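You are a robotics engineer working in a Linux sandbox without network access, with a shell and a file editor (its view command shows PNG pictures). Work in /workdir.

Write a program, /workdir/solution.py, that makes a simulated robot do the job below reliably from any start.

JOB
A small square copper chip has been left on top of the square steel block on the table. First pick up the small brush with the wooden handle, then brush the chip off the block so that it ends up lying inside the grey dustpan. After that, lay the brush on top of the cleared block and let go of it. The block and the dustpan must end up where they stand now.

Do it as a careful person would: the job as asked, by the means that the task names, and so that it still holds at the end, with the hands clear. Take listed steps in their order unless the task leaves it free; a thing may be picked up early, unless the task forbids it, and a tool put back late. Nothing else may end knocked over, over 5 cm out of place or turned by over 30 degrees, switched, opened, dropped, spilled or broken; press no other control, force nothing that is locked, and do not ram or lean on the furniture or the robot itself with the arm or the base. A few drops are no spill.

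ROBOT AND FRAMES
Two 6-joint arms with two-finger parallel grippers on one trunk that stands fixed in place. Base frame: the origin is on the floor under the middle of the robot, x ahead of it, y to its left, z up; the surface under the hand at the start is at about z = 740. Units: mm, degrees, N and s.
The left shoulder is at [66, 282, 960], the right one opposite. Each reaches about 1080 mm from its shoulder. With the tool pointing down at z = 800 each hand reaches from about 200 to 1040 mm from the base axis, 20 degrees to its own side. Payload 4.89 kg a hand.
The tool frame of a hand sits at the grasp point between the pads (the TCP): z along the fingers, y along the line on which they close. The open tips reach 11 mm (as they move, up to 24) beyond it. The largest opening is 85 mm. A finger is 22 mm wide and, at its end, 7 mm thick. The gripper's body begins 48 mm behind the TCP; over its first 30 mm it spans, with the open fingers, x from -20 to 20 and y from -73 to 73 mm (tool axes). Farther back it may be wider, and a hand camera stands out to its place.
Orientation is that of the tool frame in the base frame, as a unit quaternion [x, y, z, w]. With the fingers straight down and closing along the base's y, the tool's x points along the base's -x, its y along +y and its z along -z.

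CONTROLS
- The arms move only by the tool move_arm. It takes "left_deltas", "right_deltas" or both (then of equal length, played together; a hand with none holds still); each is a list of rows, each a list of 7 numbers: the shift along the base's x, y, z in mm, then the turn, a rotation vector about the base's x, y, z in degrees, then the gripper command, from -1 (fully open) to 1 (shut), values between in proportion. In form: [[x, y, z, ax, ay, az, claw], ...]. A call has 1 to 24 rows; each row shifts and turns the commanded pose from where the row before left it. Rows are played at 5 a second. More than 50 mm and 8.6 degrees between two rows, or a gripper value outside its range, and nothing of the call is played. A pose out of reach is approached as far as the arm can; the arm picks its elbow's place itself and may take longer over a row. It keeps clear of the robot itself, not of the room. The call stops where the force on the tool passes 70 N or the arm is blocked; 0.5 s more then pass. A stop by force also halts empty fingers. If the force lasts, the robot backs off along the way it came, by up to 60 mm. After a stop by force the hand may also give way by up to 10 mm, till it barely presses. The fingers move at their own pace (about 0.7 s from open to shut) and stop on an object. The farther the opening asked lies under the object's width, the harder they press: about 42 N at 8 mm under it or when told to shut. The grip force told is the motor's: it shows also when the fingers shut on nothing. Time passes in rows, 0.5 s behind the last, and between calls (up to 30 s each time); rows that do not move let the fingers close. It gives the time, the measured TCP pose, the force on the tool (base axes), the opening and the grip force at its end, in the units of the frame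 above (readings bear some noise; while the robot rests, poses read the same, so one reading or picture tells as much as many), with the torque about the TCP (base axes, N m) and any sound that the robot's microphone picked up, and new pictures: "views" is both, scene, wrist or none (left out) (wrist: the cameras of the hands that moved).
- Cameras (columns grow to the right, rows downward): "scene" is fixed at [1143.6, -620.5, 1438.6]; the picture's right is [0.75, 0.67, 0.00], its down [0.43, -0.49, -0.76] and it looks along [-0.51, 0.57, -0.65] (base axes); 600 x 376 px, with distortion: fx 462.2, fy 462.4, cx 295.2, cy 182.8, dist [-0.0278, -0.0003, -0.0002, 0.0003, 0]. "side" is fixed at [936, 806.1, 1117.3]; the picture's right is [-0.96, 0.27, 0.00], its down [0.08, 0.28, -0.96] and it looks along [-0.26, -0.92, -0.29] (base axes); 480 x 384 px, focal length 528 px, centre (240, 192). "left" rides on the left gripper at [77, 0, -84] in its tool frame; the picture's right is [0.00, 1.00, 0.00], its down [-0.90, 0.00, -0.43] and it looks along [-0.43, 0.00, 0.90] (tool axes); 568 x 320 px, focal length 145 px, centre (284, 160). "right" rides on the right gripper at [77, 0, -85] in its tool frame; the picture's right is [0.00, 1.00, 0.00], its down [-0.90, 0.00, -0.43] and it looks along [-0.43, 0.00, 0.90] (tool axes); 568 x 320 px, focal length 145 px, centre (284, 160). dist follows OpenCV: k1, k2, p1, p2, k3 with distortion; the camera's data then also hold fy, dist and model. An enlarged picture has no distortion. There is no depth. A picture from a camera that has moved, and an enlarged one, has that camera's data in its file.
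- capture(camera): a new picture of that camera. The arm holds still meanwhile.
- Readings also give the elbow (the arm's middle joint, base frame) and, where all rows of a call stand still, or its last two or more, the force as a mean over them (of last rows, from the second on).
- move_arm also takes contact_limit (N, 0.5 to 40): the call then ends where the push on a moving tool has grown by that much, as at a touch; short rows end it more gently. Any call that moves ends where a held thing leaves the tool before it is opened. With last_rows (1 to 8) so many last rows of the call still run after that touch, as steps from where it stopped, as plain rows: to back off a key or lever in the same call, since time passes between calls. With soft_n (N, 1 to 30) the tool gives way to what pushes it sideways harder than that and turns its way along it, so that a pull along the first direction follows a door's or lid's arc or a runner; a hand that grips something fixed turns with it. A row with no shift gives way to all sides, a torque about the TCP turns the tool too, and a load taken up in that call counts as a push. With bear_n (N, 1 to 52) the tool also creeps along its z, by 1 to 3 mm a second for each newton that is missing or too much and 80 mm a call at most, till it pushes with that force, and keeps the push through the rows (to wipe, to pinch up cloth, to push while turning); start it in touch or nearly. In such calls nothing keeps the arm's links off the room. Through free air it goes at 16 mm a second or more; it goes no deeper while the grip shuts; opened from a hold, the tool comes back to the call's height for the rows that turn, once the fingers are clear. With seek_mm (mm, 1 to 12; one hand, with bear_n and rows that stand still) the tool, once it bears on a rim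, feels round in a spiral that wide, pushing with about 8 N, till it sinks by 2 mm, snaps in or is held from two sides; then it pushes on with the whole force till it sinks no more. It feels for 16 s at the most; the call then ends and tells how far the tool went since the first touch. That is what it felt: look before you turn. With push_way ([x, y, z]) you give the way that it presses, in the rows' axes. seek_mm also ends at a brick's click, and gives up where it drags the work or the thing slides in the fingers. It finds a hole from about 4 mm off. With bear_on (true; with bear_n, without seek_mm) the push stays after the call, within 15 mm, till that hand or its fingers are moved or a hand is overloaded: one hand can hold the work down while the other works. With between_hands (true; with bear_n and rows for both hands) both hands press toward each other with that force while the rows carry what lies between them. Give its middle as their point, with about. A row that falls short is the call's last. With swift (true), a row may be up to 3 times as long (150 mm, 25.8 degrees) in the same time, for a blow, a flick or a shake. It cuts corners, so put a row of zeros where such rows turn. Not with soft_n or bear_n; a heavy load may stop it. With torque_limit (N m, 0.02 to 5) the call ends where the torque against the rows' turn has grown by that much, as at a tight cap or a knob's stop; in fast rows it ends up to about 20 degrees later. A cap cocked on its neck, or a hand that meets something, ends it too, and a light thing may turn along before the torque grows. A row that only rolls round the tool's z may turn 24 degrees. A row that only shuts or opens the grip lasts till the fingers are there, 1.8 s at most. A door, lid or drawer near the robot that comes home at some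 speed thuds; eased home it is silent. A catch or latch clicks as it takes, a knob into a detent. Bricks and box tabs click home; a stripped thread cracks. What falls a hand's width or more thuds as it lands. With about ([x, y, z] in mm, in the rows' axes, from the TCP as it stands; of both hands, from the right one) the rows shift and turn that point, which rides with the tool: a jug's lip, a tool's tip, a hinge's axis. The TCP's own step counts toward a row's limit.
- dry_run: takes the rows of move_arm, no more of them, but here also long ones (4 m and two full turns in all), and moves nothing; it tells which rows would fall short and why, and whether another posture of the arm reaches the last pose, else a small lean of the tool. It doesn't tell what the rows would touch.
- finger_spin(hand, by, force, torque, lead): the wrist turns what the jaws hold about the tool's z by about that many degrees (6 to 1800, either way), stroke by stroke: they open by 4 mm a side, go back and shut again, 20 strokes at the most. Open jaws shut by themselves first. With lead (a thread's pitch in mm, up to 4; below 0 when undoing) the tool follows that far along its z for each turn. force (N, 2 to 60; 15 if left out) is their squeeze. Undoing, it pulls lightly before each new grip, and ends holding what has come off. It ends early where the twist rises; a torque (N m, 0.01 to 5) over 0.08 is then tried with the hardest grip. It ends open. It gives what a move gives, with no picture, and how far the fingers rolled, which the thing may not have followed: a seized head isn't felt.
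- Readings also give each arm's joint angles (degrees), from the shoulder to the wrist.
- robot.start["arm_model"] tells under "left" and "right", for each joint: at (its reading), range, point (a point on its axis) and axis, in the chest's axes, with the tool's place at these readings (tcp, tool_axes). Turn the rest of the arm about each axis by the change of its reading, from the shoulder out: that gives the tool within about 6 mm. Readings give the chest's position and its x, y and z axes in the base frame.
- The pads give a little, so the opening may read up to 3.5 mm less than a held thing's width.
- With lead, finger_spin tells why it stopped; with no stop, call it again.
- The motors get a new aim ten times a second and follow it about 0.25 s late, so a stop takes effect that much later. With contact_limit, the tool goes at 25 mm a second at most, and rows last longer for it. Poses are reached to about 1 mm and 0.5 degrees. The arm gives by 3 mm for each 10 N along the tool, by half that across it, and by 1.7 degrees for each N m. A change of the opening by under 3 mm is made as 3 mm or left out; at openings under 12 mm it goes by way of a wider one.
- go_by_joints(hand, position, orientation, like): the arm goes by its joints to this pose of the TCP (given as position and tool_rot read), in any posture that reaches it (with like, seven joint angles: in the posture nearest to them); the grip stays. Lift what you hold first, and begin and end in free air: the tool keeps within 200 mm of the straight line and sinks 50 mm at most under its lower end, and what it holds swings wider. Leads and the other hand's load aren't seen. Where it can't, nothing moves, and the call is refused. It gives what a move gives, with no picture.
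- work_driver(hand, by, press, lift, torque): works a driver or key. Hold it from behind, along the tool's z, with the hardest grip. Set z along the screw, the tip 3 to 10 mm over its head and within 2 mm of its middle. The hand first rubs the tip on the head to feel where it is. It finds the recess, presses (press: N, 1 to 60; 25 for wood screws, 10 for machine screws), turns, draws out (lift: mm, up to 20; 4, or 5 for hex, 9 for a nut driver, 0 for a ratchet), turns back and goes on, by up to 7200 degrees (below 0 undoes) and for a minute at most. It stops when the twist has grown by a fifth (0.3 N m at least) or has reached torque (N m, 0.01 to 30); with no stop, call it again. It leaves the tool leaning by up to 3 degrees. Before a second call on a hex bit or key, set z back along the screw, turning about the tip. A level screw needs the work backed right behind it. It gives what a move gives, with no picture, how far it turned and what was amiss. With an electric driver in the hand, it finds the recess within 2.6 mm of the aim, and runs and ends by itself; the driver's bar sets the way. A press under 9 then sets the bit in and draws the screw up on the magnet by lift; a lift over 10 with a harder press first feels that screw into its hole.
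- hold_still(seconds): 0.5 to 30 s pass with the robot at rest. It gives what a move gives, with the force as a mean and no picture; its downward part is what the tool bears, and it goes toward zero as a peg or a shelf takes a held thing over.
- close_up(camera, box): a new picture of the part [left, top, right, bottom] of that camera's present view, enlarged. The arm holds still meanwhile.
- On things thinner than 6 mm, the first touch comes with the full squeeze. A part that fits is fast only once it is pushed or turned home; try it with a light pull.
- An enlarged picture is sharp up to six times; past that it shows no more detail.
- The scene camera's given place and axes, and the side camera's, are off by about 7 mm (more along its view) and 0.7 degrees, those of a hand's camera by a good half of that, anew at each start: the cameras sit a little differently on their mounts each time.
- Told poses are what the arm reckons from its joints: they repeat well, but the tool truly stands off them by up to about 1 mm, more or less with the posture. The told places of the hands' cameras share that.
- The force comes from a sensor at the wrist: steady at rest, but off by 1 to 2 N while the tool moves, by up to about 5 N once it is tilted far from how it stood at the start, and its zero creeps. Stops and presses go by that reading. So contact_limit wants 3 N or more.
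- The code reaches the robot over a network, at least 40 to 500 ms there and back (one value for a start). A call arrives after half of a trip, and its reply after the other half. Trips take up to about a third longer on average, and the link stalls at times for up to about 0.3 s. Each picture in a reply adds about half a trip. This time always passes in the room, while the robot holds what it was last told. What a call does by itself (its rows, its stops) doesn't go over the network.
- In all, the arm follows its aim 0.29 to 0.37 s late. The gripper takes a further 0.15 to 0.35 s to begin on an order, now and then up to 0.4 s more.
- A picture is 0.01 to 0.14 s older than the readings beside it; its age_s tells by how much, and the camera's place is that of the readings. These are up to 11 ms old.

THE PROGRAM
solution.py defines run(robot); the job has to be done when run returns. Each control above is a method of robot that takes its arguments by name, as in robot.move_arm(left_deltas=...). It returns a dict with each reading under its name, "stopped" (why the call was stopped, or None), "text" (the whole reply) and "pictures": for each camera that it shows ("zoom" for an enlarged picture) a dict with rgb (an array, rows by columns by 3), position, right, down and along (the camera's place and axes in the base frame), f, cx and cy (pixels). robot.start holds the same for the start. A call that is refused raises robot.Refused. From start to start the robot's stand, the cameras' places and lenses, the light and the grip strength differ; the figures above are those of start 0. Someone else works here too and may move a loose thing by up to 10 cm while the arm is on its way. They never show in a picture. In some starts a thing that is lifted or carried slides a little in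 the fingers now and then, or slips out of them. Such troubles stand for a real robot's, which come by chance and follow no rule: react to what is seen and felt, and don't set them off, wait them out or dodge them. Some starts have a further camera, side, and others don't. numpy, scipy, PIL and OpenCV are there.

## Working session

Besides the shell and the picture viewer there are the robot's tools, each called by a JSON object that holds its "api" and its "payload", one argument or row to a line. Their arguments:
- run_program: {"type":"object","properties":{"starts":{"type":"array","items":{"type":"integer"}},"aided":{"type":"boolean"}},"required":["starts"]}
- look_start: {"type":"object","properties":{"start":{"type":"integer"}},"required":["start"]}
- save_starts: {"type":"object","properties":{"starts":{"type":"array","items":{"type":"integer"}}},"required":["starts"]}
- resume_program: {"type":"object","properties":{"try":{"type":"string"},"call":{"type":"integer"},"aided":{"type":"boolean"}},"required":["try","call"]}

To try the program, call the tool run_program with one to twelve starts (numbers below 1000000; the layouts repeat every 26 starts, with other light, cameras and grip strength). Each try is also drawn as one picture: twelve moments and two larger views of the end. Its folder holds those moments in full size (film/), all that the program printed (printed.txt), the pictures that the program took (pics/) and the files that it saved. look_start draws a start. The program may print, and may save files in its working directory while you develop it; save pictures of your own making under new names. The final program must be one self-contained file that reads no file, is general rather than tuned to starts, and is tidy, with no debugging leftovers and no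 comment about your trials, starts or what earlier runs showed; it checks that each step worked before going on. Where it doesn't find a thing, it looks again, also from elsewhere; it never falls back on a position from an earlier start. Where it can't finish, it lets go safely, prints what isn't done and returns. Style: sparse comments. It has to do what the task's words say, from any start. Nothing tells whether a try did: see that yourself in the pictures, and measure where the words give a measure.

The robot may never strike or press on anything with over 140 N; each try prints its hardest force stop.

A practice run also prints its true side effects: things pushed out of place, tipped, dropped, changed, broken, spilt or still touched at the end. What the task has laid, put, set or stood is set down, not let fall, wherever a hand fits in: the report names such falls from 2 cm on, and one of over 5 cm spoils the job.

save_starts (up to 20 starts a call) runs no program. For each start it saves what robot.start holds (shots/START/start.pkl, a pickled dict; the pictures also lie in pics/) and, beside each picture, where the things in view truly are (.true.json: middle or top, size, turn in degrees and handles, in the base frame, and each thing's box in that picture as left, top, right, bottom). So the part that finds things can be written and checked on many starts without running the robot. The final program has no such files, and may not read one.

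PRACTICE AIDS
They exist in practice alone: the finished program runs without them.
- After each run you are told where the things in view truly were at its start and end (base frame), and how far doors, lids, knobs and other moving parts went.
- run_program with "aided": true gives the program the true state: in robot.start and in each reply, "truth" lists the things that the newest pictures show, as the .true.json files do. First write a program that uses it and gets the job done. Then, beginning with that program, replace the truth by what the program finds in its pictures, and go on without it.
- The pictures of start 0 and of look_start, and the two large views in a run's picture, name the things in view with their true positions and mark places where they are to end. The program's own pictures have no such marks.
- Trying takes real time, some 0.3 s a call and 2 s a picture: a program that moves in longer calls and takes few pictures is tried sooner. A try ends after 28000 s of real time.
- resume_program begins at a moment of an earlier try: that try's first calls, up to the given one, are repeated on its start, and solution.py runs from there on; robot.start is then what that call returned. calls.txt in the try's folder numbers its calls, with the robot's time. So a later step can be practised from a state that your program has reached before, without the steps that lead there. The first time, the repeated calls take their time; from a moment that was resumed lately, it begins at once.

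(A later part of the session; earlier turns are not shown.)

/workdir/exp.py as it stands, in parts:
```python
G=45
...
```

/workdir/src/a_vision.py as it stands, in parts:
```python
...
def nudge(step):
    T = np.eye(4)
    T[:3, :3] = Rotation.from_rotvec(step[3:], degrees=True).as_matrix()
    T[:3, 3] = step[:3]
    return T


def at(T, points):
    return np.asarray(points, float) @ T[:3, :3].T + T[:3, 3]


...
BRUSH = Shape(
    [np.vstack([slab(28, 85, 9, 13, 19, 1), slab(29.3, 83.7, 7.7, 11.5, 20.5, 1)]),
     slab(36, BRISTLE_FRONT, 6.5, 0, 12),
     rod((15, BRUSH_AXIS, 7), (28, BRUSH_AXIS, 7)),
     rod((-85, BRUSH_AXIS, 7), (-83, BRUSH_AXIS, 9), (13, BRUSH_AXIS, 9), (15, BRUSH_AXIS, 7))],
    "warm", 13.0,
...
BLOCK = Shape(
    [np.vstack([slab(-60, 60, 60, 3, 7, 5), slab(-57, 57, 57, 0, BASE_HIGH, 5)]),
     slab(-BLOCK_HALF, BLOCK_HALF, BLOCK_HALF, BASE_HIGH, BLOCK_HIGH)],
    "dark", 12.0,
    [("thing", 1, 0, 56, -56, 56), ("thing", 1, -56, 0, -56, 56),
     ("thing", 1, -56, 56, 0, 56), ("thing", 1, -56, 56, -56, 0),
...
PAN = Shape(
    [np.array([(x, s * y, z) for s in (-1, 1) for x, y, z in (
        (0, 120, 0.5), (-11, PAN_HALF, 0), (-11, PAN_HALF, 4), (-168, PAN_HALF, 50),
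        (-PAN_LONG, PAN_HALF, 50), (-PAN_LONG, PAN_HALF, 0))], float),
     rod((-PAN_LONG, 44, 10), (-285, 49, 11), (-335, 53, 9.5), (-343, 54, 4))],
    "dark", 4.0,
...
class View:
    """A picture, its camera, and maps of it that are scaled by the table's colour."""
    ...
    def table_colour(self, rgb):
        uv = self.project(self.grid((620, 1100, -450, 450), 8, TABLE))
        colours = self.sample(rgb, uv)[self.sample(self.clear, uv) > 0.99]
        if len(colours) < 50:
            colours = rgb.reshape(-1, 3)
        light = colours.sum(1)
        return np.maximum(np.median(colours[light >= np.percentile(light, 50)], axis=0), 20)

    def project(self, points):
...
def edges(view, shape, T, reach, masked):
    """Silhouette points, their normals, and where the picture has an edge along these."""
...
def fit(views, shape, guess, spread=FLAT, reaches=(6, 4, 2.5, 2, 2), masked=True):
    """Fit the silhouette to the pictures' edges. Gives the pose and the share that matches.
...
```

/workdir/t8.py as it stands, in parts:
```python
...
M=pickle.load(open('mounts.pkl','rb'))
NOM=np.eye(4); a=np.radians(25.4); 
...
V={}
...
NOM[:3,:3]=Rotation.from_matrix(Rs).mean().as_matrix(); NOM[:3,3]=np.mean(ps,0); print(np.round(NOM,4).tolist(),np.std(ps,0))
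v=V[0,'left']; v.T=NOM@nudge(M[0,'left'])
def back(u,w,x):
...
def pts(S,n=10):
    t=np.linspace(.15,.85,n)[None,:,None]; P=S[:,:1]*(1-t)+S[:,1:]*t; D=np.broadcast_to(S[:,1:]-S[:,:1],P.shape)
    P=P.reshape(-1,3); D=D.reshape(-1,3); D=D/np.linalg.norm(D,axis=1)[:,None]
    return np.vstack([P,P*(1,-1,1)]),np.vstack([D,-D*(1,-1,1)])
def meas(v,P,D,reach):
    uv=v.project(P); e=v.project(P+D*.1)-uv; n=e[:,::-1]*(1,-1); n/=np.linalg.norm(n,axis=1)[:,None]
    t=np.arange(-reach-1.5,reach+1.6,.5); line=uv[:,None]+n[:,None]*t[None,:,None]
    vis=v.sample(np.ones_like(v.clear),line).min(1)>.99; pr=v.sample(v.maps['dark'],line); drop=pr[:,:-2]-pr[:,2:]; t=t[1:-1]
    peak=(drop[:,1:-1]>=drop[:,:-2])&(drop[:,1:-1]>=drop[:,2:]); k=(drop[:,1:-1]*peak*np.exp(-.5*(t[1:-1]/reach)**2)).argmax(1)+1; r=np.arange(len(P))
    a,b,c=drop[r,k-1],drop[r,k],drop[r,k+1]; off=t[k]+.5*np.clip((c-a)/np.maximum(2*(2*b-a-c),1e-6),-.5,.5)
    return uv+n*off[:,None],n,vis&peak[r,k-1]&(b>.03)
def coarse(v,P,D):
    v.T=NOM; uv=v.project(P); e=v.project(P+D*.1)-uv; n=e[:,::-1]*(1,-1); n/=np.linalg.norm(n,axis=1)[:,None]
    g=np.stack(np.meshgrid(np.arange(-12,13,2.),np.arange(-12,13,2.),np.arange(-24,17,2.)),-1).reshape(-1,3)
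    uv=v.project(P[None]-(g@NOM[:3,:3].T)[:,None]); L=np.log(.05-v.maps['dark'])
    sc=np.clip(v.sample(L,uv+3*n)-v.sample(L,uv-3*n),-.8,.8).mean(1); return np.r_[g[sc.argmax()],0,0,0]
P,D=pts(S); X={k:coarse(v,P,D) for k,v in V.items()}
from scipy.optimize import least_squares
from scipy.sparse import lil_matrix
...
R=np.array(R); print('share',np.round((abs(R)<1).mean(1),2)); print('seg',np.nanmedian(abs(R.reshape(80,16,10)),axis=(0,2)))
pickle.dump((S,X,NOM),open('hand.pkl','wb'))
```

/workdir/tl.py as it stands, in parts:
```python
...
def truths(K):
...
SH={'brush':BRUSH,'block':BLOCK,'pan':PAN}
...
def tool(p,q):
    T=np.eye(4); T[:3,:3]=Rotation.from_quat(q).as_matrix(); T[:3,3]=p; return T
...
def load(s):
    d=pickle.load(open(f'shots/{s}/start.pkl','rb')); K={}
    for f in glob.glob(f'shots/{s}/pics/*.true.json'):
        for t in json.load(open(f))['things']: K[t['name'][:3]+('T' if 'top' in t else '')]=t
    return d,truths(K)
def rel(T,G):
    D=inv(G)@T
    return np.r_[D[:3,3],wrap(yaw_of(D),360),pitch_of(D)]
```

View /workdir/view/a.png

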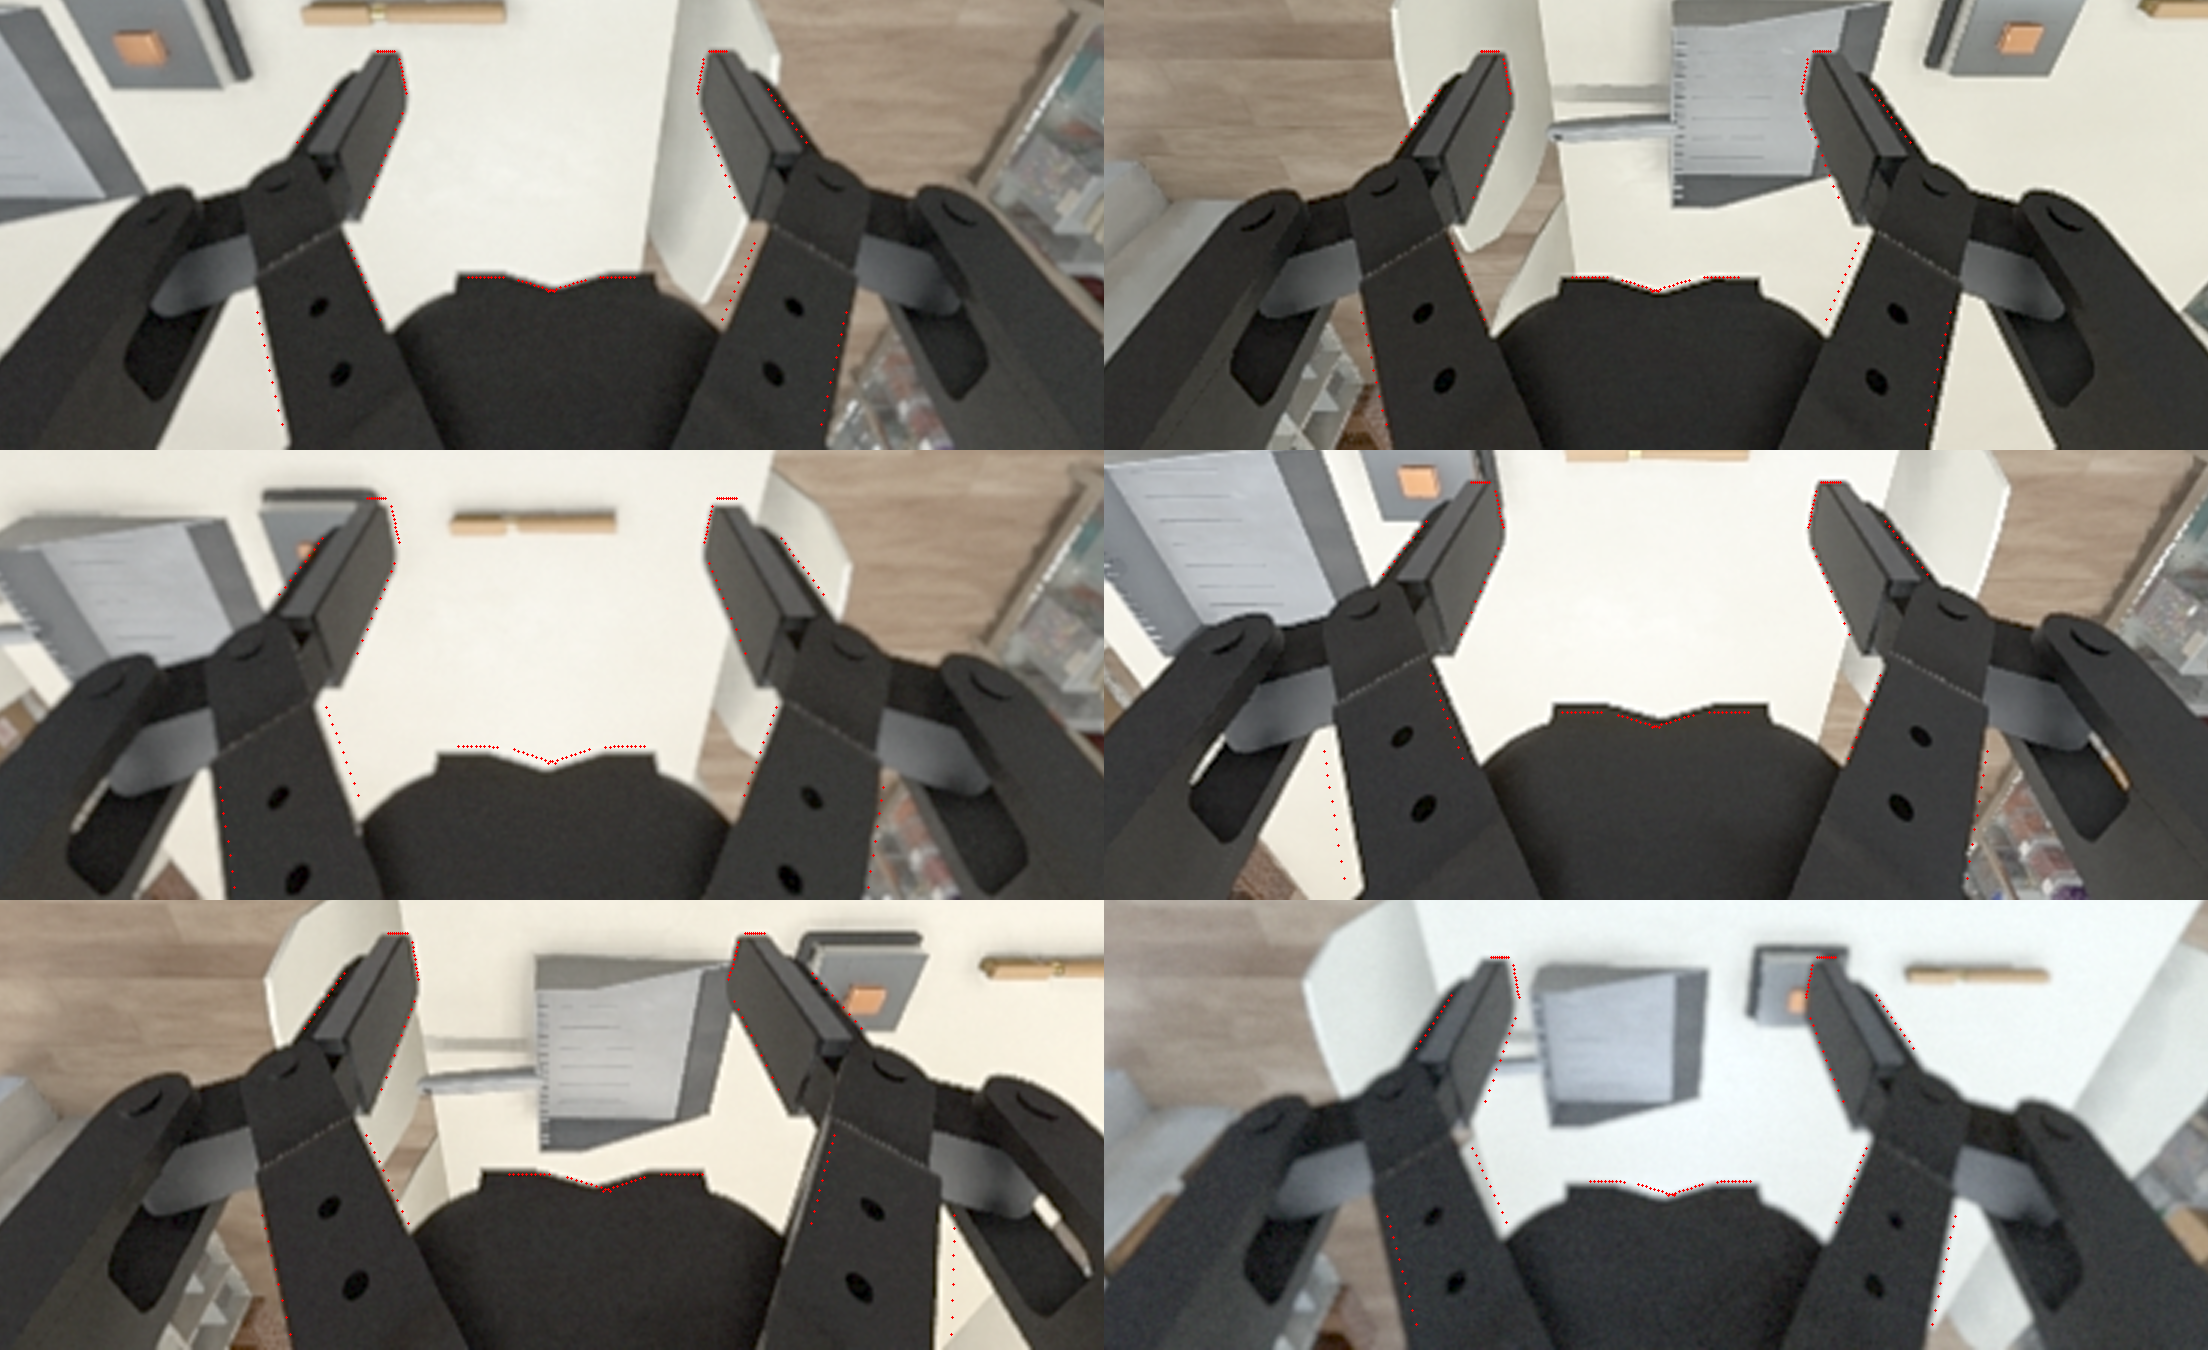

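```bash
cd /workdir && cat > t9.py <<'E'
src=open('t8.py').read().split("from scipy.optimize")[0].replace("v.T=NOM@nudge(M[0,'left'])","v.T=NOM@nudge(M[0,'left']+[-1.35,0,0,0,0,0])")
exec(src)
def model(q):
    zt,yi,xp,xk,k1,k2,k3,k4,xb,zb,zv,xf,yf=q
    return np.array([[(xp,-yi-6.5,zt),(xp,-yi,zt)],[(xp,-yi,zt),(-xp,-yi,zt)],[(-xp,-yi,zt),(-xp,-yi,-28)],
      [(xk,k1,-50.3),(xk,k2,-63.5)],[(xb,-13,zb),(xb,-6.7,zb)],[(xb,-6.7,zb),(xb,0,zv)],[(xk,k3,-73),(xk,k4,-58.7)],[(xf,yf,-27),(xf,yf,-5)]])
q0=np.array([6,42.5,11,19,S[3,0,1],S[3,1,1],S[6,0,1],S[6,1,1],20,-57.3,-59.3,8,-54.5]); q=q0.copy()
sq=np.array([4,.3,.3,3,4,4,4,4,6,6,6,3,3]); keys=list(V); P,D=pts(model(q)); X={k:coarse(v,P,D) for k,v in V.items()}; nq=len(q)
for reach in(6,5,4,3,3,2,2,2,1.5,1.5):
    P,D=pts(model(q)); O={}
    for k in keys: V[k].T=NOM@nudge(X[k]); O[k]=meas(V[k],P,D,reach)
    def r1(k,q,x):
        V[k].T=NOM@nudge(x); uv,n,h=O[k]; return ((V[k].project(pts(model(q))[0])-uv)*n).sum(1)*h
    N=nq+6*len(keys); H=np.zeros((N,N)); g=np.zeros(N); H[:nq,:nq]+=np.diag(sq**-2.); g[:nq]+=(q-q0)/sq**2
    for i,k in enumerate(keys):
        x=X[k]; m=r1(k,q,x); J=np.column_stack([(r1(k,q+.01*e,x)-m)/.01 for e in np.eye(nq)]+[(r1(k,q,x+.01*e)-m)/.01 for e in np.eye(6)])
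        w=1/(1+(m/(.35*reach))**2)/.6**2; ix=np.r_[:nq,nq+6*i:nq+6*i+6]; H[np.ix_(ix,ix)]+=J.T@(J*w[:,None]); g[ix]+=J.T@(w*m); ix=ix[nq:]
        p=1/np.array([30,30,30,.3,.3,.3])**2; H[ix,ix]+=p; g[ix]+=p*x
        if k in M: p=1/np.array([.8,.8,.8,.15,.15,.15])**2; H[ix,ix]+=p; g[ix]+=p*(x-M[k])
    dz=-np.linalg.solve(H,g); q=q+dz[:nq]
    for i,k in enumerate(keys): X[k]=X[k]+dz[nq+6*i:][:6]
    print(reach,q)
S=model(q)
for k in M: print(k,X[k],X[k]-M[k])
A=np.array([X[k] for k in keys]); print(A.mean(0),A.std(0),A.min(0),A.max(0))
P,D=pts(S); R=[]
for k in keys:
    V[k].T=NOM@nudge(X[k]); uv,n,h=meas(V[k],P,D,2); m=((V[k].project(P)-uv)*n).sum(1); m[~h]=np.nan; R.append(m)
R=np.array(R); print('share',np.round((abs(R)<1).mean(1),2)); print('seg',np.nanmedian(abs(R.reshape(80,16,10)),axis=(0,2)),np.nanmedian((R.reshape(80,16,10)),axis=(0,2)))
pickle.dump((S,X,NOM),open('hand.pkl','wb'))
E
python3 t9.py | tail -48
```

```text
  [ 20.    -6.65 -57.36]]

 [[ 20.    -6.65 -57.36]
  [ 20.     0.04 -59.31]]

 [[ 19.   -27.1  -73.06]
  [ 19.   -39.51 -58.71]]

 [[  8.   -55.04 -27.56]
  [  8.   -54.09  -4.2 ]]]
6 [  5.55  41.99   9.55  18.9  -31.39 -20.11 -27.05 -39.26  16.89 -55.87 -57.79   7.99 -54.7 ]
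5 [  5.53  41.94   9.43  19.24 -31.41 -20.09 -26.94 -39.16  16.77 -55.8  -57.74   8.61 -54.2 ]
4 [  5.48  41.93   9.41  19.35 -31.44 -20.12 -26.91 -39.13  16.53 -55.69 -57.64   8.75 -54.07]
3 [  5.44  41.92   9.4   19.56 -31.48 -20.16 -26.86 -39.07  16.22 -55.54 -57.51   8.83 -53.98]
3 [  5.43  41.91   9.4   19.65 -31.49 -20.18 -26.84 -39.04  16.14 -55.51 -57.48   8.82 -53.98]
2 [  5.4   41.91   9.4   19.78 -31.53 -20.22 -26.82 -39.    15.74 -55.31 -57.3    8.96 -53.86]
2 [  5.36  41.89   9.39  19.94 -31.55 -20.24 -26.79 -38.96  15.52 -55.2  -57.2    9.01 -53.79]
2 [  5.33  41.88   9.39  20.09 -31.55 -20.26 -26.76 -38.92  15.43 -55.17 -57.17   9.12 -53.69]
1.5 [  5.34  41.89   9.39  20.15 -31.56 -20.27 -26.75 -38.91  15.23 -55.06 -57.07   9.21 -53.63]
1.5 [  5.33  41.88   9.4   20.15 -31.57 -20.28 -26.75 -38.9   15.17 -55.03 -57.04   9.22 -53.61]
(0, 'left') [-0.41  0.45 -8.83 -0.01 -0.04  0.21] [-1.49  0.9   0.77 -0.03  0.11  0.01]
(0, 'right') [-0.18 -0.26 -8.7  -0.14 -0.27  0.14] [ 0.75 -1.32  0.56 -0.07  0.01 -0.12]
(1, 'left') [ 0.83  0.84 -3.17  0.17 -0.16  0.02] [-0.63 -0.09  0.38  0.06  0.2  -0.24]
(1, 'right') [ 0.24  2.69 -2.15 -0.21 -0.18  0.45] [-0.38 -0.27  0.48  0.06  0.02 -0.07]
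(2, 'left') [ -0.52   1.68 -12.38  -0.13   0.03  -0.15] [ 1.16  0.24  2.17 -0.07  0.04 -0.07]
(2, 'right') [ 0.65  2.1   2.32 -0.05 -0.21  0.34] [-0.73  0.47 -0.42  0.19  0.03  0.03]
(3, 'left') [ 1.34  1.69 -1.06  0.17 -0.    0.1 ] [-1.69  1.85 -1.    0.07  0.14 -0.02]
(4, 'left') [-0.91  6.2  -4.25 -0.08  0.21 -0.05] [-0.88  0.42 -0.81 -0.23  0.11  0.02]
(4, 'right') [-2.5   1.54  2.51  0.08 -0.2  -0.05] [-0.15 -0.53  0.23  0.12 -0.04  0.09]
(5, 'left') [-4.37  1.55 -8.64 -0.36 -0.4   0.3 ] [ 0.32  1.71  1.31  0.05  0.02 -0.03]
(5, 'right') [-4.95  5.6  -2.13 -0.02 -0.28 -0.03] [ 0.58 -1.95  0.1  -0.23 -0.19  0.05]
(6, 'left') [ 1.87  0.19 -5.11  0.03  0.2   0.11] [-0.19  1.63 -1.24  0.06  0.2  -0.02]
(6, 'right') [ 0.18  0.82 -4.21  0.26 -0.39 -0.13] [-0.67  1.01  0.75  0.15  0.03  0.04]
(7, 'left') [-0.06 -0.87 -4.87  0.14  0.22  0.18] [-0.94  0.59 -0.61  0.11  0.11 -0.04]
(7, 'right') [ 0.47  0.09  5.35  0.5  -0.32 -0.25] [-0.95  0.45 -0.56  0.25  0.09  0.13]
(8, 'left') [-1.95  0.65 -3.13 -0.28  0.18  0.49] [ 0.51  2.56 -0.28  0.19  0.02  0.09]
(8, 'right') [-0.42 -1.38 -5.15  0.15  0.23 -0.01] [-0.93 -0.84  1.37  0.18  0.03  0.13]
(9, 'left') [ 0.72  1.48 -3.04 -0.14  0.24 -0.34] [-1.13  0.75 -1.65 -0.06  0.23 -0.03]
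(9, 'right') [ -1.2   -2.29 -10.62   0.08  -0.07  -0.39] [-1.37 -0.55  1.52  0.08  0.09  0.06]
(10, 'left') [-2.14  0.81 -9.02  0.25 -0.03 -0.06] [-0.5  -1.06 -1.5  -0.15  0.1   0.04]
(10, 'right') [ 1.5   4.28 -4.95 -0.1  -0.28  0.35] [-0.37 -1.48  0.46 -0.09  0.01  0.03]
(11, 'left') [-0.68  2.36 -4.26  0.03 -0.17  0.42] [ 0.51  0.88 -0.38  0.06  0.07 -0.02]
(11, 'right') [ 0.55  3.05 -3.23  0.35 -0.15  0.02] [-0.63 -0.41  0.85  0.01 -0.01  0.01]
[-0.26  2.25 -3.81 -0.03 -0.04 -0.  ] [1.78 2.12 4.32 0.29 0.23 0.23] [ -4.95  -3.54 -12.61  -0.67  -0.59  -0.51] [3.97 6.58 5.35 0.99 0.4  0.49]
share [1.   0.98 0.95 0.94 1.   0.95 0.95 0.96 0.96 0.94 0.99 1.   0.98 0.98 0.98 0.89 0.96 0.97 0.99 0.98 1.   0.92 0.99 0.99 0.96 0.85 0.92 0.96 0.91 0.98 0.99 0.99 0.94
 0.89 0.96 1.   0.9  1.   0.99 0.9  0.98 0.99 0.99 1.   0.98 0.89 0.98 0.98 0.96 0.91 0.98 0.89 0.97 0.99 0.99 0.96 0.92 0.86 0.92 0.92 0.99 0.97 1.   0.97 0.99 1.
 0.99 0.92 0.99 0.94 0.95 0.99 0.99 0.98 0.99 0.98 0.94 0.96 1.   0.96]
seg [0.11 0.15 0.17 0.18 0.07 0.15 0.15 0.1  0.08 0.15 0.2  0.15 0.09 0.14 0.13 0.11] [-0.01  0.02 -0.01  0.03 -0.03  0.07  0.03 -0.    0.01  0.01  0.02 -0.   -0.04  0.08  0.01  0.01]
```

```bash
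cd /workdir && cat > t10.py <<'E'
exec(open('tl.py').read())
from collections import defaultdict
S,X,NOM=pickle.load(open('hand.pkl','rb')); print(np.round(S,2).tolist())
for mode in('cam','tool'):
  R=defaultdict(list)
  for s in range(12):
    L=pickle.load(open(f'runs/013_start{s}/log.pkl','rb')); n=0
    for e in L:
        tag,cam,pic,K=e[:4]; G=truths(K); v=View(pic,True); T=tool(*(e[4:6] if cam=='left' else e[6:8]))
        v.T=(v.T if mode=='cam' else T@NOM)@nudge(X[s,cam])
        if tag=='pre': tag+=str(n); n+=1
        for nm,tags in (('brush',('start','pre0','pre1','pre3','at')),('block',('start','pre1','lift','look','flat')),('pan',('start','ppre','pheld','done'))):
            if tag in tags:
                T1,sh=fit([v],SH[nm],G[nm]); T2,sh2=fit([v],SH[nm],G[nm],(30,30,20,.01,.01,10)); r=rel(T1,G[nm]); r2=rel(T2,G[nm])
                R[nm,tag,cam].append(np.r_[r[[0,1,3]],sh,r2[2]])
  print(mode)
  for k in sorted(R): a=np.array(R[k]); print('  %-26s'%' '.join(k),np.median(a,0),a.std(0),round(a[:,3].min(),2))
E
python3 t10.py
```

```text
[[[9.4, -48.38, 5.33], [9.4, -41.88, 5.33]], [[9.4, -41.88, 5.33], [-9.4, -41.88, 5.33]], [[-9.4, -41.88, 5.33], [-9.4, -41.88, -28.0]], [[20.15, -31.57, -50.3], [20.15, -20.28, -63.5]], [[15.17, -13.0, -55.03], [15.17, -6.7, -55.03]], [[15.17, -6.7, -55.03], [15.17, 0.0, -57.04]], [[20.15, -26.75, -73.0], [20.15, -38.9, -58.7]], [[9.22, -53.61, -27.0], [9.22, -53.61, -5.0]]]
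cam
  block flat left            [ 1.77  0.25 -0.01  0.79  0.12] [0.67 0.73 0.09 0.02 0.89] 0.75
  block lift left            [ 1.47 -0.02 -0.01  0.8  -0.8 ] [1.2  0.67 0.17 0.11 1.51] 0.66
  block look left            [ 0.72  0.14 -0.1   0.64  0.43] [0.8  0.7  0.11 0.01 0.71] 0.63
  block pre1 left            [ 0.23 -0.14 -0.1   0.81 -0.38] [1.65 0.7  0.22 0.02 1.26] 0.74
  block start left           [-1.66 -2.39  0.27  1.   -3.99] [0.98 0.97 0.16 0.03 4.09] 0.91
  brush at left              [-1.97 -0.03 -0.    0.99 -2.02] [0.98 0.74 0.09 0.01 1.45] 0.97
  brush pre0 left            [-1.26  0.12 -0.15  1.   -2.21] [0.97 0.73 0.1  0.   3.23] 1.0
  brush pre1 left            [-2.27 -0.04 -0.06  0.99 -3.56] [1.15 0.74 0.09 0.01 2.53] 0.98
  brush pre3 left            [-2.25  0.1  -0.11  1.   -1.65] [1.12 0.74 0.11 0.01 2.09] 0.98
  brush start left           [0. 0. 0. 0. 0.] [0.4  1.67 0.22 0.43 2.  ] 0.0
  pan done left              [ 0.92 -0.18 -0.13  0.9  -3.09] [1.08 1.81 0.35 0.07 1.54] 0.74
  pan done right             [ 0.63  0.48  0.22  0.95 -0.83] [0.6  0.86 0.34 0.02 0.8 ] 0.92
  pan pheld right            [ 0.54  0.42 -0.03  0.92 -0.3 ] [0.58 0.38 0.11 0.09 0.58] 0.62
  pan ppre right             [ 0.82  0.06  0.    0.95 -0.94] [0.61 0.38 0.09 0.01 0.91] 0.93
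  pan start left             [ 0.65 -1.32 -0.06  0.88 -5.81] [1.89 1.32 0.24 0.09 1.5 ] 0.67
tool
  block flat left            [ 1.72  0.07 -0.01  0.79  0.34] [0.63 0.18 0.11 0.02 0.94] 0.76
  block lift left            [ 0.73 -0.07  0.04  0.78 -1.24] [1.13 0.37 0.21 0.12 1.63] 0.66
  block look left            [ 0.54 -0.22 -0.09  0.64 -0.04] [0.76 0.56 0.1  0.01 0.83] 0.62
  block pre1 left            [-1.57  0.03 -0.14  0.81 -0.11] [2.21 0.67 0.26 0.02 1.71] 0.74
  block start left           [-0.99 -2.26  0.21  1.   -4.27] [1.04 1.15 0.18 0.03 4.62] 0.91
  brush at left              [-1.51 -0.01 -0.01  0.99 -2.18] [0.82 0.44 0.09 0.01 1.44] 0.97
  brush pre0 left            [-0.9  -0.   -0.13  1.   -2.33] [0.95 0.37 0.09 0.   3.41] 1.0
  brush pre1 left            [-1.13 -0.09 -0.09  0.99 -3.48] [1.5  0.42 0.09 0.01 2.77] 0.98
  brush pre3 left            [-1.36  0.2  -0.09  0.99 -1.71] [0.9  0.44 0.09 0.01 1.8 ] 0.98
  brush start left           [0. 0. 0. 0. 0.] [0.25 1.58 0.23 0.43 2.04] 0.0
  pan done left              [ 0.53 -0.02 -0.02  0.9  -2.62] [1.11 1.94 0.32 0.09 1.72] 0.69
  pan done right             [ 1.62  0.3   0.18  0.96 -0.95] [0.75 0.78 0.29 0.02 0.98] 0.93
  pan pheld right            [ 1.16  0.19 -0.01  0.92 -0.19] [0.5  0.33 0.13 0.09 0.75] 0.62
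  pan ppre right             [ 1.44  0.02  0.04  0.95 -0.85] [0.77 0.76 0.12 0.02 1.09] 0.89
  pan start left             [ 1.11 -1.32 -0.11  0.83 -6.52] [1.98 1.47 0.22 0.09 1.2 ] 0.66
```

```bash
cd /workdir && cat > t11.py <<'E'
exec(open('tl.py').read())
def calib2(items,reaches=(8,6,4,2.5,2,1.5,1.5),pr=(10,10,10,2,2,2.,5,5,1)):
    x=np.zeros(9); base={id(v):v.T.copy() for v,_,_ in items}; prior=1/np.array(pr)
    def setx(x):
        for v,_,_ in items: v.T=base[id(v)]@nudge(x[:6]); v.focal=np.array([144.9,144.9])*(1+x[6]/100); v.dist=np.array([x[7]/100,0,0,0,0])
    for reach in reaches:
        setx(x); seen=[(v,T,*edges(v,sh,T,reach,True)) for v,sh,T in items]
        def misses(x):
            setx(x); return np.concatenate([((v.project(at(T,P[h]))-uv[h])*n[h]).sum(1) for v,T,P,n,uv,h in seen])-x[8]
        m=misses(x); J=np.column_stack([(misses(x+.05*e)-m)/.05 for e in np.eye(9)])
        for sc in (1,.6,.35,.25):
            w=1/(1+(m/(sc*reach))**2); mv=np.linalg.solve(J.T@(J*w[:,None])+np.diag(prior**2),-J.T@(w*m)-prior**2*x); x=x+mv; m=m+J@mv
    setx(x); return x,np.median(abs(m)),np.median(m),(abs(m)<1).mean()
A=[]
for s in range(12):
    L=pickle.load(open(f'runs/013_start{s}/log.pkl','rb')); d,G0=load(s)
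    for hand in('left','right'):
        items=[]
        for e in L:
            tag,cam,pic,K=e[:4]
            if cam!=hand: continue
            G=truths(K); v=View(pic,True)
            if hand=='left':
                if tag in('start','pre'): items+=[(v,BLOCK,G['block'])]
                if tag in('pre',): items+=[(v,BRUSH,G['brush'])]
                if tag in('lift','flat'): items+=[(v,BLOCK,G['block'])]
                if tag in('done','start'): items+=[(v,PAN,G['pan'])]
            elif tag in('ppre','pheld'): items+=[(v,PAN,G['pan'])]
        if hand=='right' and items: v=View(d['pictures']['right'],True); items+=[(v,BLOCK,G0['block']),(v,PAN,G0['pan'])]
        if items:
            r=calib2(items,pr=(10,10,10,2,2,2.,5,.01,1)); print(s,hand,r[0],np.round(r[1:],2)); A.append(r[0])
print(np.mean(A,0),np.std(A,0))
E
python3 t11.py
```

```text
0 left [ 1.43 -2.24 -6.79 -0.01 -0.22  0.09 -0.37 -0.    0.37] [0.21 0.01 0.96]
0 right [ 0.52  1.22 -9.49  0.04 -0.53  0.06  0.47  0.    0.14] [ 0.26 -0.01  0.88]
1 left [ 1.54 -0.75 -1.41  0.02 -0.36  0.16 -0.33 -0.    0.3 ] [ 0.23 -0.    0.95]
1 right [ 1.15  3.41 -2.88 -0.15 -0.32  0.49  0.28 -0.   -0.07] [0.23 0.   0.93]
2 left [ -1.38   0.03 -14.41  -0.14  -0.05  -0.16   0.33  -0.     0.27] [ 0.25 -0.    0.92]
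2 right [ 1.85  2.    2.69 -0.18 -0.32  0.28 -0.07 -0.   -0.18] [0.26 0.   0.95]
3 left [ 2.91 -0.84  2.95  0.13 -0.09  0.05 -0.8  -0.    0.13] [ 0.19 -0.04  0.97]
4 left [ 0.07  4.35 -1.79  0.06  0.1  -0.15 -0.21 -0.    0.27] [0.23 0.02 0.94]
4 right [-1.61  1.3   2.13 -0.09 -0.26 -0.27  0.4  -0.    0.41] [0.22 0.02 0.92]
5 left [-4.66 -1.44 -5.72 -0.38 -0.39  0.21 -0.88 -0.    0.33] [0.23 0.   0.95]
5 right [-4.5   7.7  -2.56  0.34 -0.26 -0.18  0.5   0.    0.15] [0.23 0.   0.89]
6 left [ 1.54 -2.08 -0.83 -0.02  0.16  0.04 -1.07 -0.    0.29] [ 0.25 -0.01  0.95]
6 right [ 1.16  0.74 -5.44  0.29 -0.49 -0.19  0.23 -0.   -0.33] [ 0.21 -0.06  0.93]
7 left [ 1.25 -2.75 -2.4   0.03  0.05  0.1  -0.08 -0.    0.32] [ 0.25 -0.    0.96]
7 right [ 2.48 -1.42  6.32  0.09 -0.57 -0.47 -0.08  0.    0.43] [ 0.19 -0.02  0.95]
8 left [-2.38 -2.72 -3.2  -0.55  0.15  0.37  0.29 -0.    0.13] [ 0.24 -0.01  0.95]
8 right [ 0.77 -0.49 -6.41  0.01  0.15 -0.17  0.05  0.    0.02] [ 0.21 -0.02  0.92]
9 left [ 1.88 -0.48  0.34 -0.14  0.03 -0.39 -0.29 -0.    0.29] [0.24 0.   0.93]
9 right [-0.3  -3.26 -8.27 -0.62 -0.12 -0.43 -3.16 -0.   -0.28] [ 0.17 -0.    0.95]
10 left [-1.49 -0.62 -7.94  0.15 -0.16 -0.16  0.51 -0.    0.29] [ 0.21 -0.    0.95]
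10 right [ 2.01  6.17 -5.49  0.05 -0.32  0.31  0.01 -0.   -0.14] [0.22 0.01 0.94]
11 left [-1.17  0.64 -1.9  -0.03 -0.22  0.36 -0.37 -0.    0.21] [ 0.23 -0.02  0.93]
11 right [ 1.22  4.41 -4.81  0.55 -0.15 -0.02  0.51 -0.   -0.19] [0.17 0.02 0.95]
[ 0.19  0.56 -3.36 -0.02 -0.18 -0.   -0.18 -0.    0.14] [2.02 2.87 4.53 0.25 0.21 0.26 0.77 0.   0.22]
```

```bash
cd /workdir && cat > t12.py <<'E'
src=open('t11.py').read()
head,tail=src.split("A=[]")
exec(head)
V0=View
class View(V0):
    def __init__(s,pic,on=False):
        V0.__init__(s,pic,on)
        lin=cv2.GaussianBlur((np.asarray(pic['rgb'],np.float32)/255)**2.2,(0,0),.6); lin/=(s.table_colour(np.asarray(pic['rgb'],np.float32))/255)**2.2
        s.maps['dark']=-lin.mean(2); s.maps['warm']=lin[...,0]-lin[...,2]
exec("A=[]"+tail)
E
python3 t12.py
```

```text
0 left [ 2.4  -2.45 -8.15  0.02 -0.34  0.04  0.23 -0.    0.14] [ 0.25 -0.03  0.94]
0 right [ 0.31  1.5  -9.77  0.06 -0.49  0.06  0.56  0.   -0.06] [0.24 0.05 0.92]
1 left [ 2.42 -1.25 -1.11  0.06 -0.43  0.04 -0.24 -0.    0.14] [ 0.24 -0.02  0.93]
1 right [ 1.19  3.34 -3.04 -0.18 -0.33  0.48  0.39  0.   -0.17] [0.21 0.   0.94]
2 left [ -0.82  -0.28 -15.94  -0.17  -0.11  -0.18   0.8   -0.     0.03] [ 0.27 -0.01  0.94]
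2 right [ 1.4   2.09  2.86 -0.21 -0.27  0.31 -0.23 -0.   -0.38] [ 0.2  -0.03  0.96]
3 left [ 4.86 -0.84  2.19  0.27 -0.34 -0.13 -0.14 -0.    0.2 ] [ 0.25 -0.01  0.94]
4 left [ 1.16  4.34 -3.    0.14 -0.   -0.26  0.23 -0.    0.14] [ 0.28 -0.02  0.92]
4 right [-1.93  1.51  2.4  -0.08 -0.23 -0.24  0.33 -0.    0.22] [ 0.2  -0.02  0.96]
5 left [-4.29 -1.61 -5.97 -0.37 -0.39  0.16 -0.84 -0.    0.01] [0.28 0.   0.94]
5 right [-4.58  7.58 -2.67  0.29 -0.26 -0.16  0.53  0.    0.02] [ 0.24 -0.    0.9 ]
6 left [ 2.89 -1.81 -2.5   0.05 -0.01 -0.02 -0.3  -0.    0.15] [ 0.32 -0.02  0.92]
6 right [ 1.11  0.71 -5.55  0.29 -0.49 -0.18  0.37 -0.   -0.32] [ 0.18 -0.04  0.93]
7 left [ 2.39 -2.67 -2.81  0.11 -0.06  0.01  0.31 -0.    0.27] [ 0.24 -0.    0.94]
7 right [ 2.04 -1.23  6.22  0.1  -0.53 -0.41  0.02  0.    0.17] [ 0.18 -0.    0.94]
8 left [-1.06 -2.74 -2.38 -0.43  0.01  0.22  0.31 -0.    0.16] [0.29 0.   0.94]
8 right [-0.33 -0.05 -5.85  0.09  0.25 -0.05  0.01  0.   -0.19] [0.15 0.01 0.94]
9 left [ 2.78 -1.21  1.   -0.16 -0.03 -0.51 -0.3  -0.    0.24] [ 0.26 -0.01  0.91]
9 right [-0.84 -2.51 -8.52 -0.48 -0.07 -0.39 -2.8  -0.   -0.66] [0.2  0.01 0.98]
10 left [-0.   -0.17 -9.61  0.3  -0.37 -0.29  1.31 -0.    0.11] [ 0.29 -0.02  0.94]
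10 right [ 2.05  6.14 -5.75  0.05 -0.33  0.31  0.2   0.   -0.18] [0.19 0.01 0.96]
11 left [ 0.27  0.79 -2.85  0.09 -0.41  0.24  0.26 -0.    0.15] [ 0.28 -0.03  0.93]
11 right [ 1.34  4.28 -4.71  0.5  -0.19  0.    0.42 -0.   -0.21] [0.17 0.03 0.96]
[ 0.64  0.58 -3.72  0.02 -0.24 -0.04  0.06 -0.   -0.  ] [2.18 2.83 4.81 0.24 0.2  0.25 0.74 0.   0.23]
```

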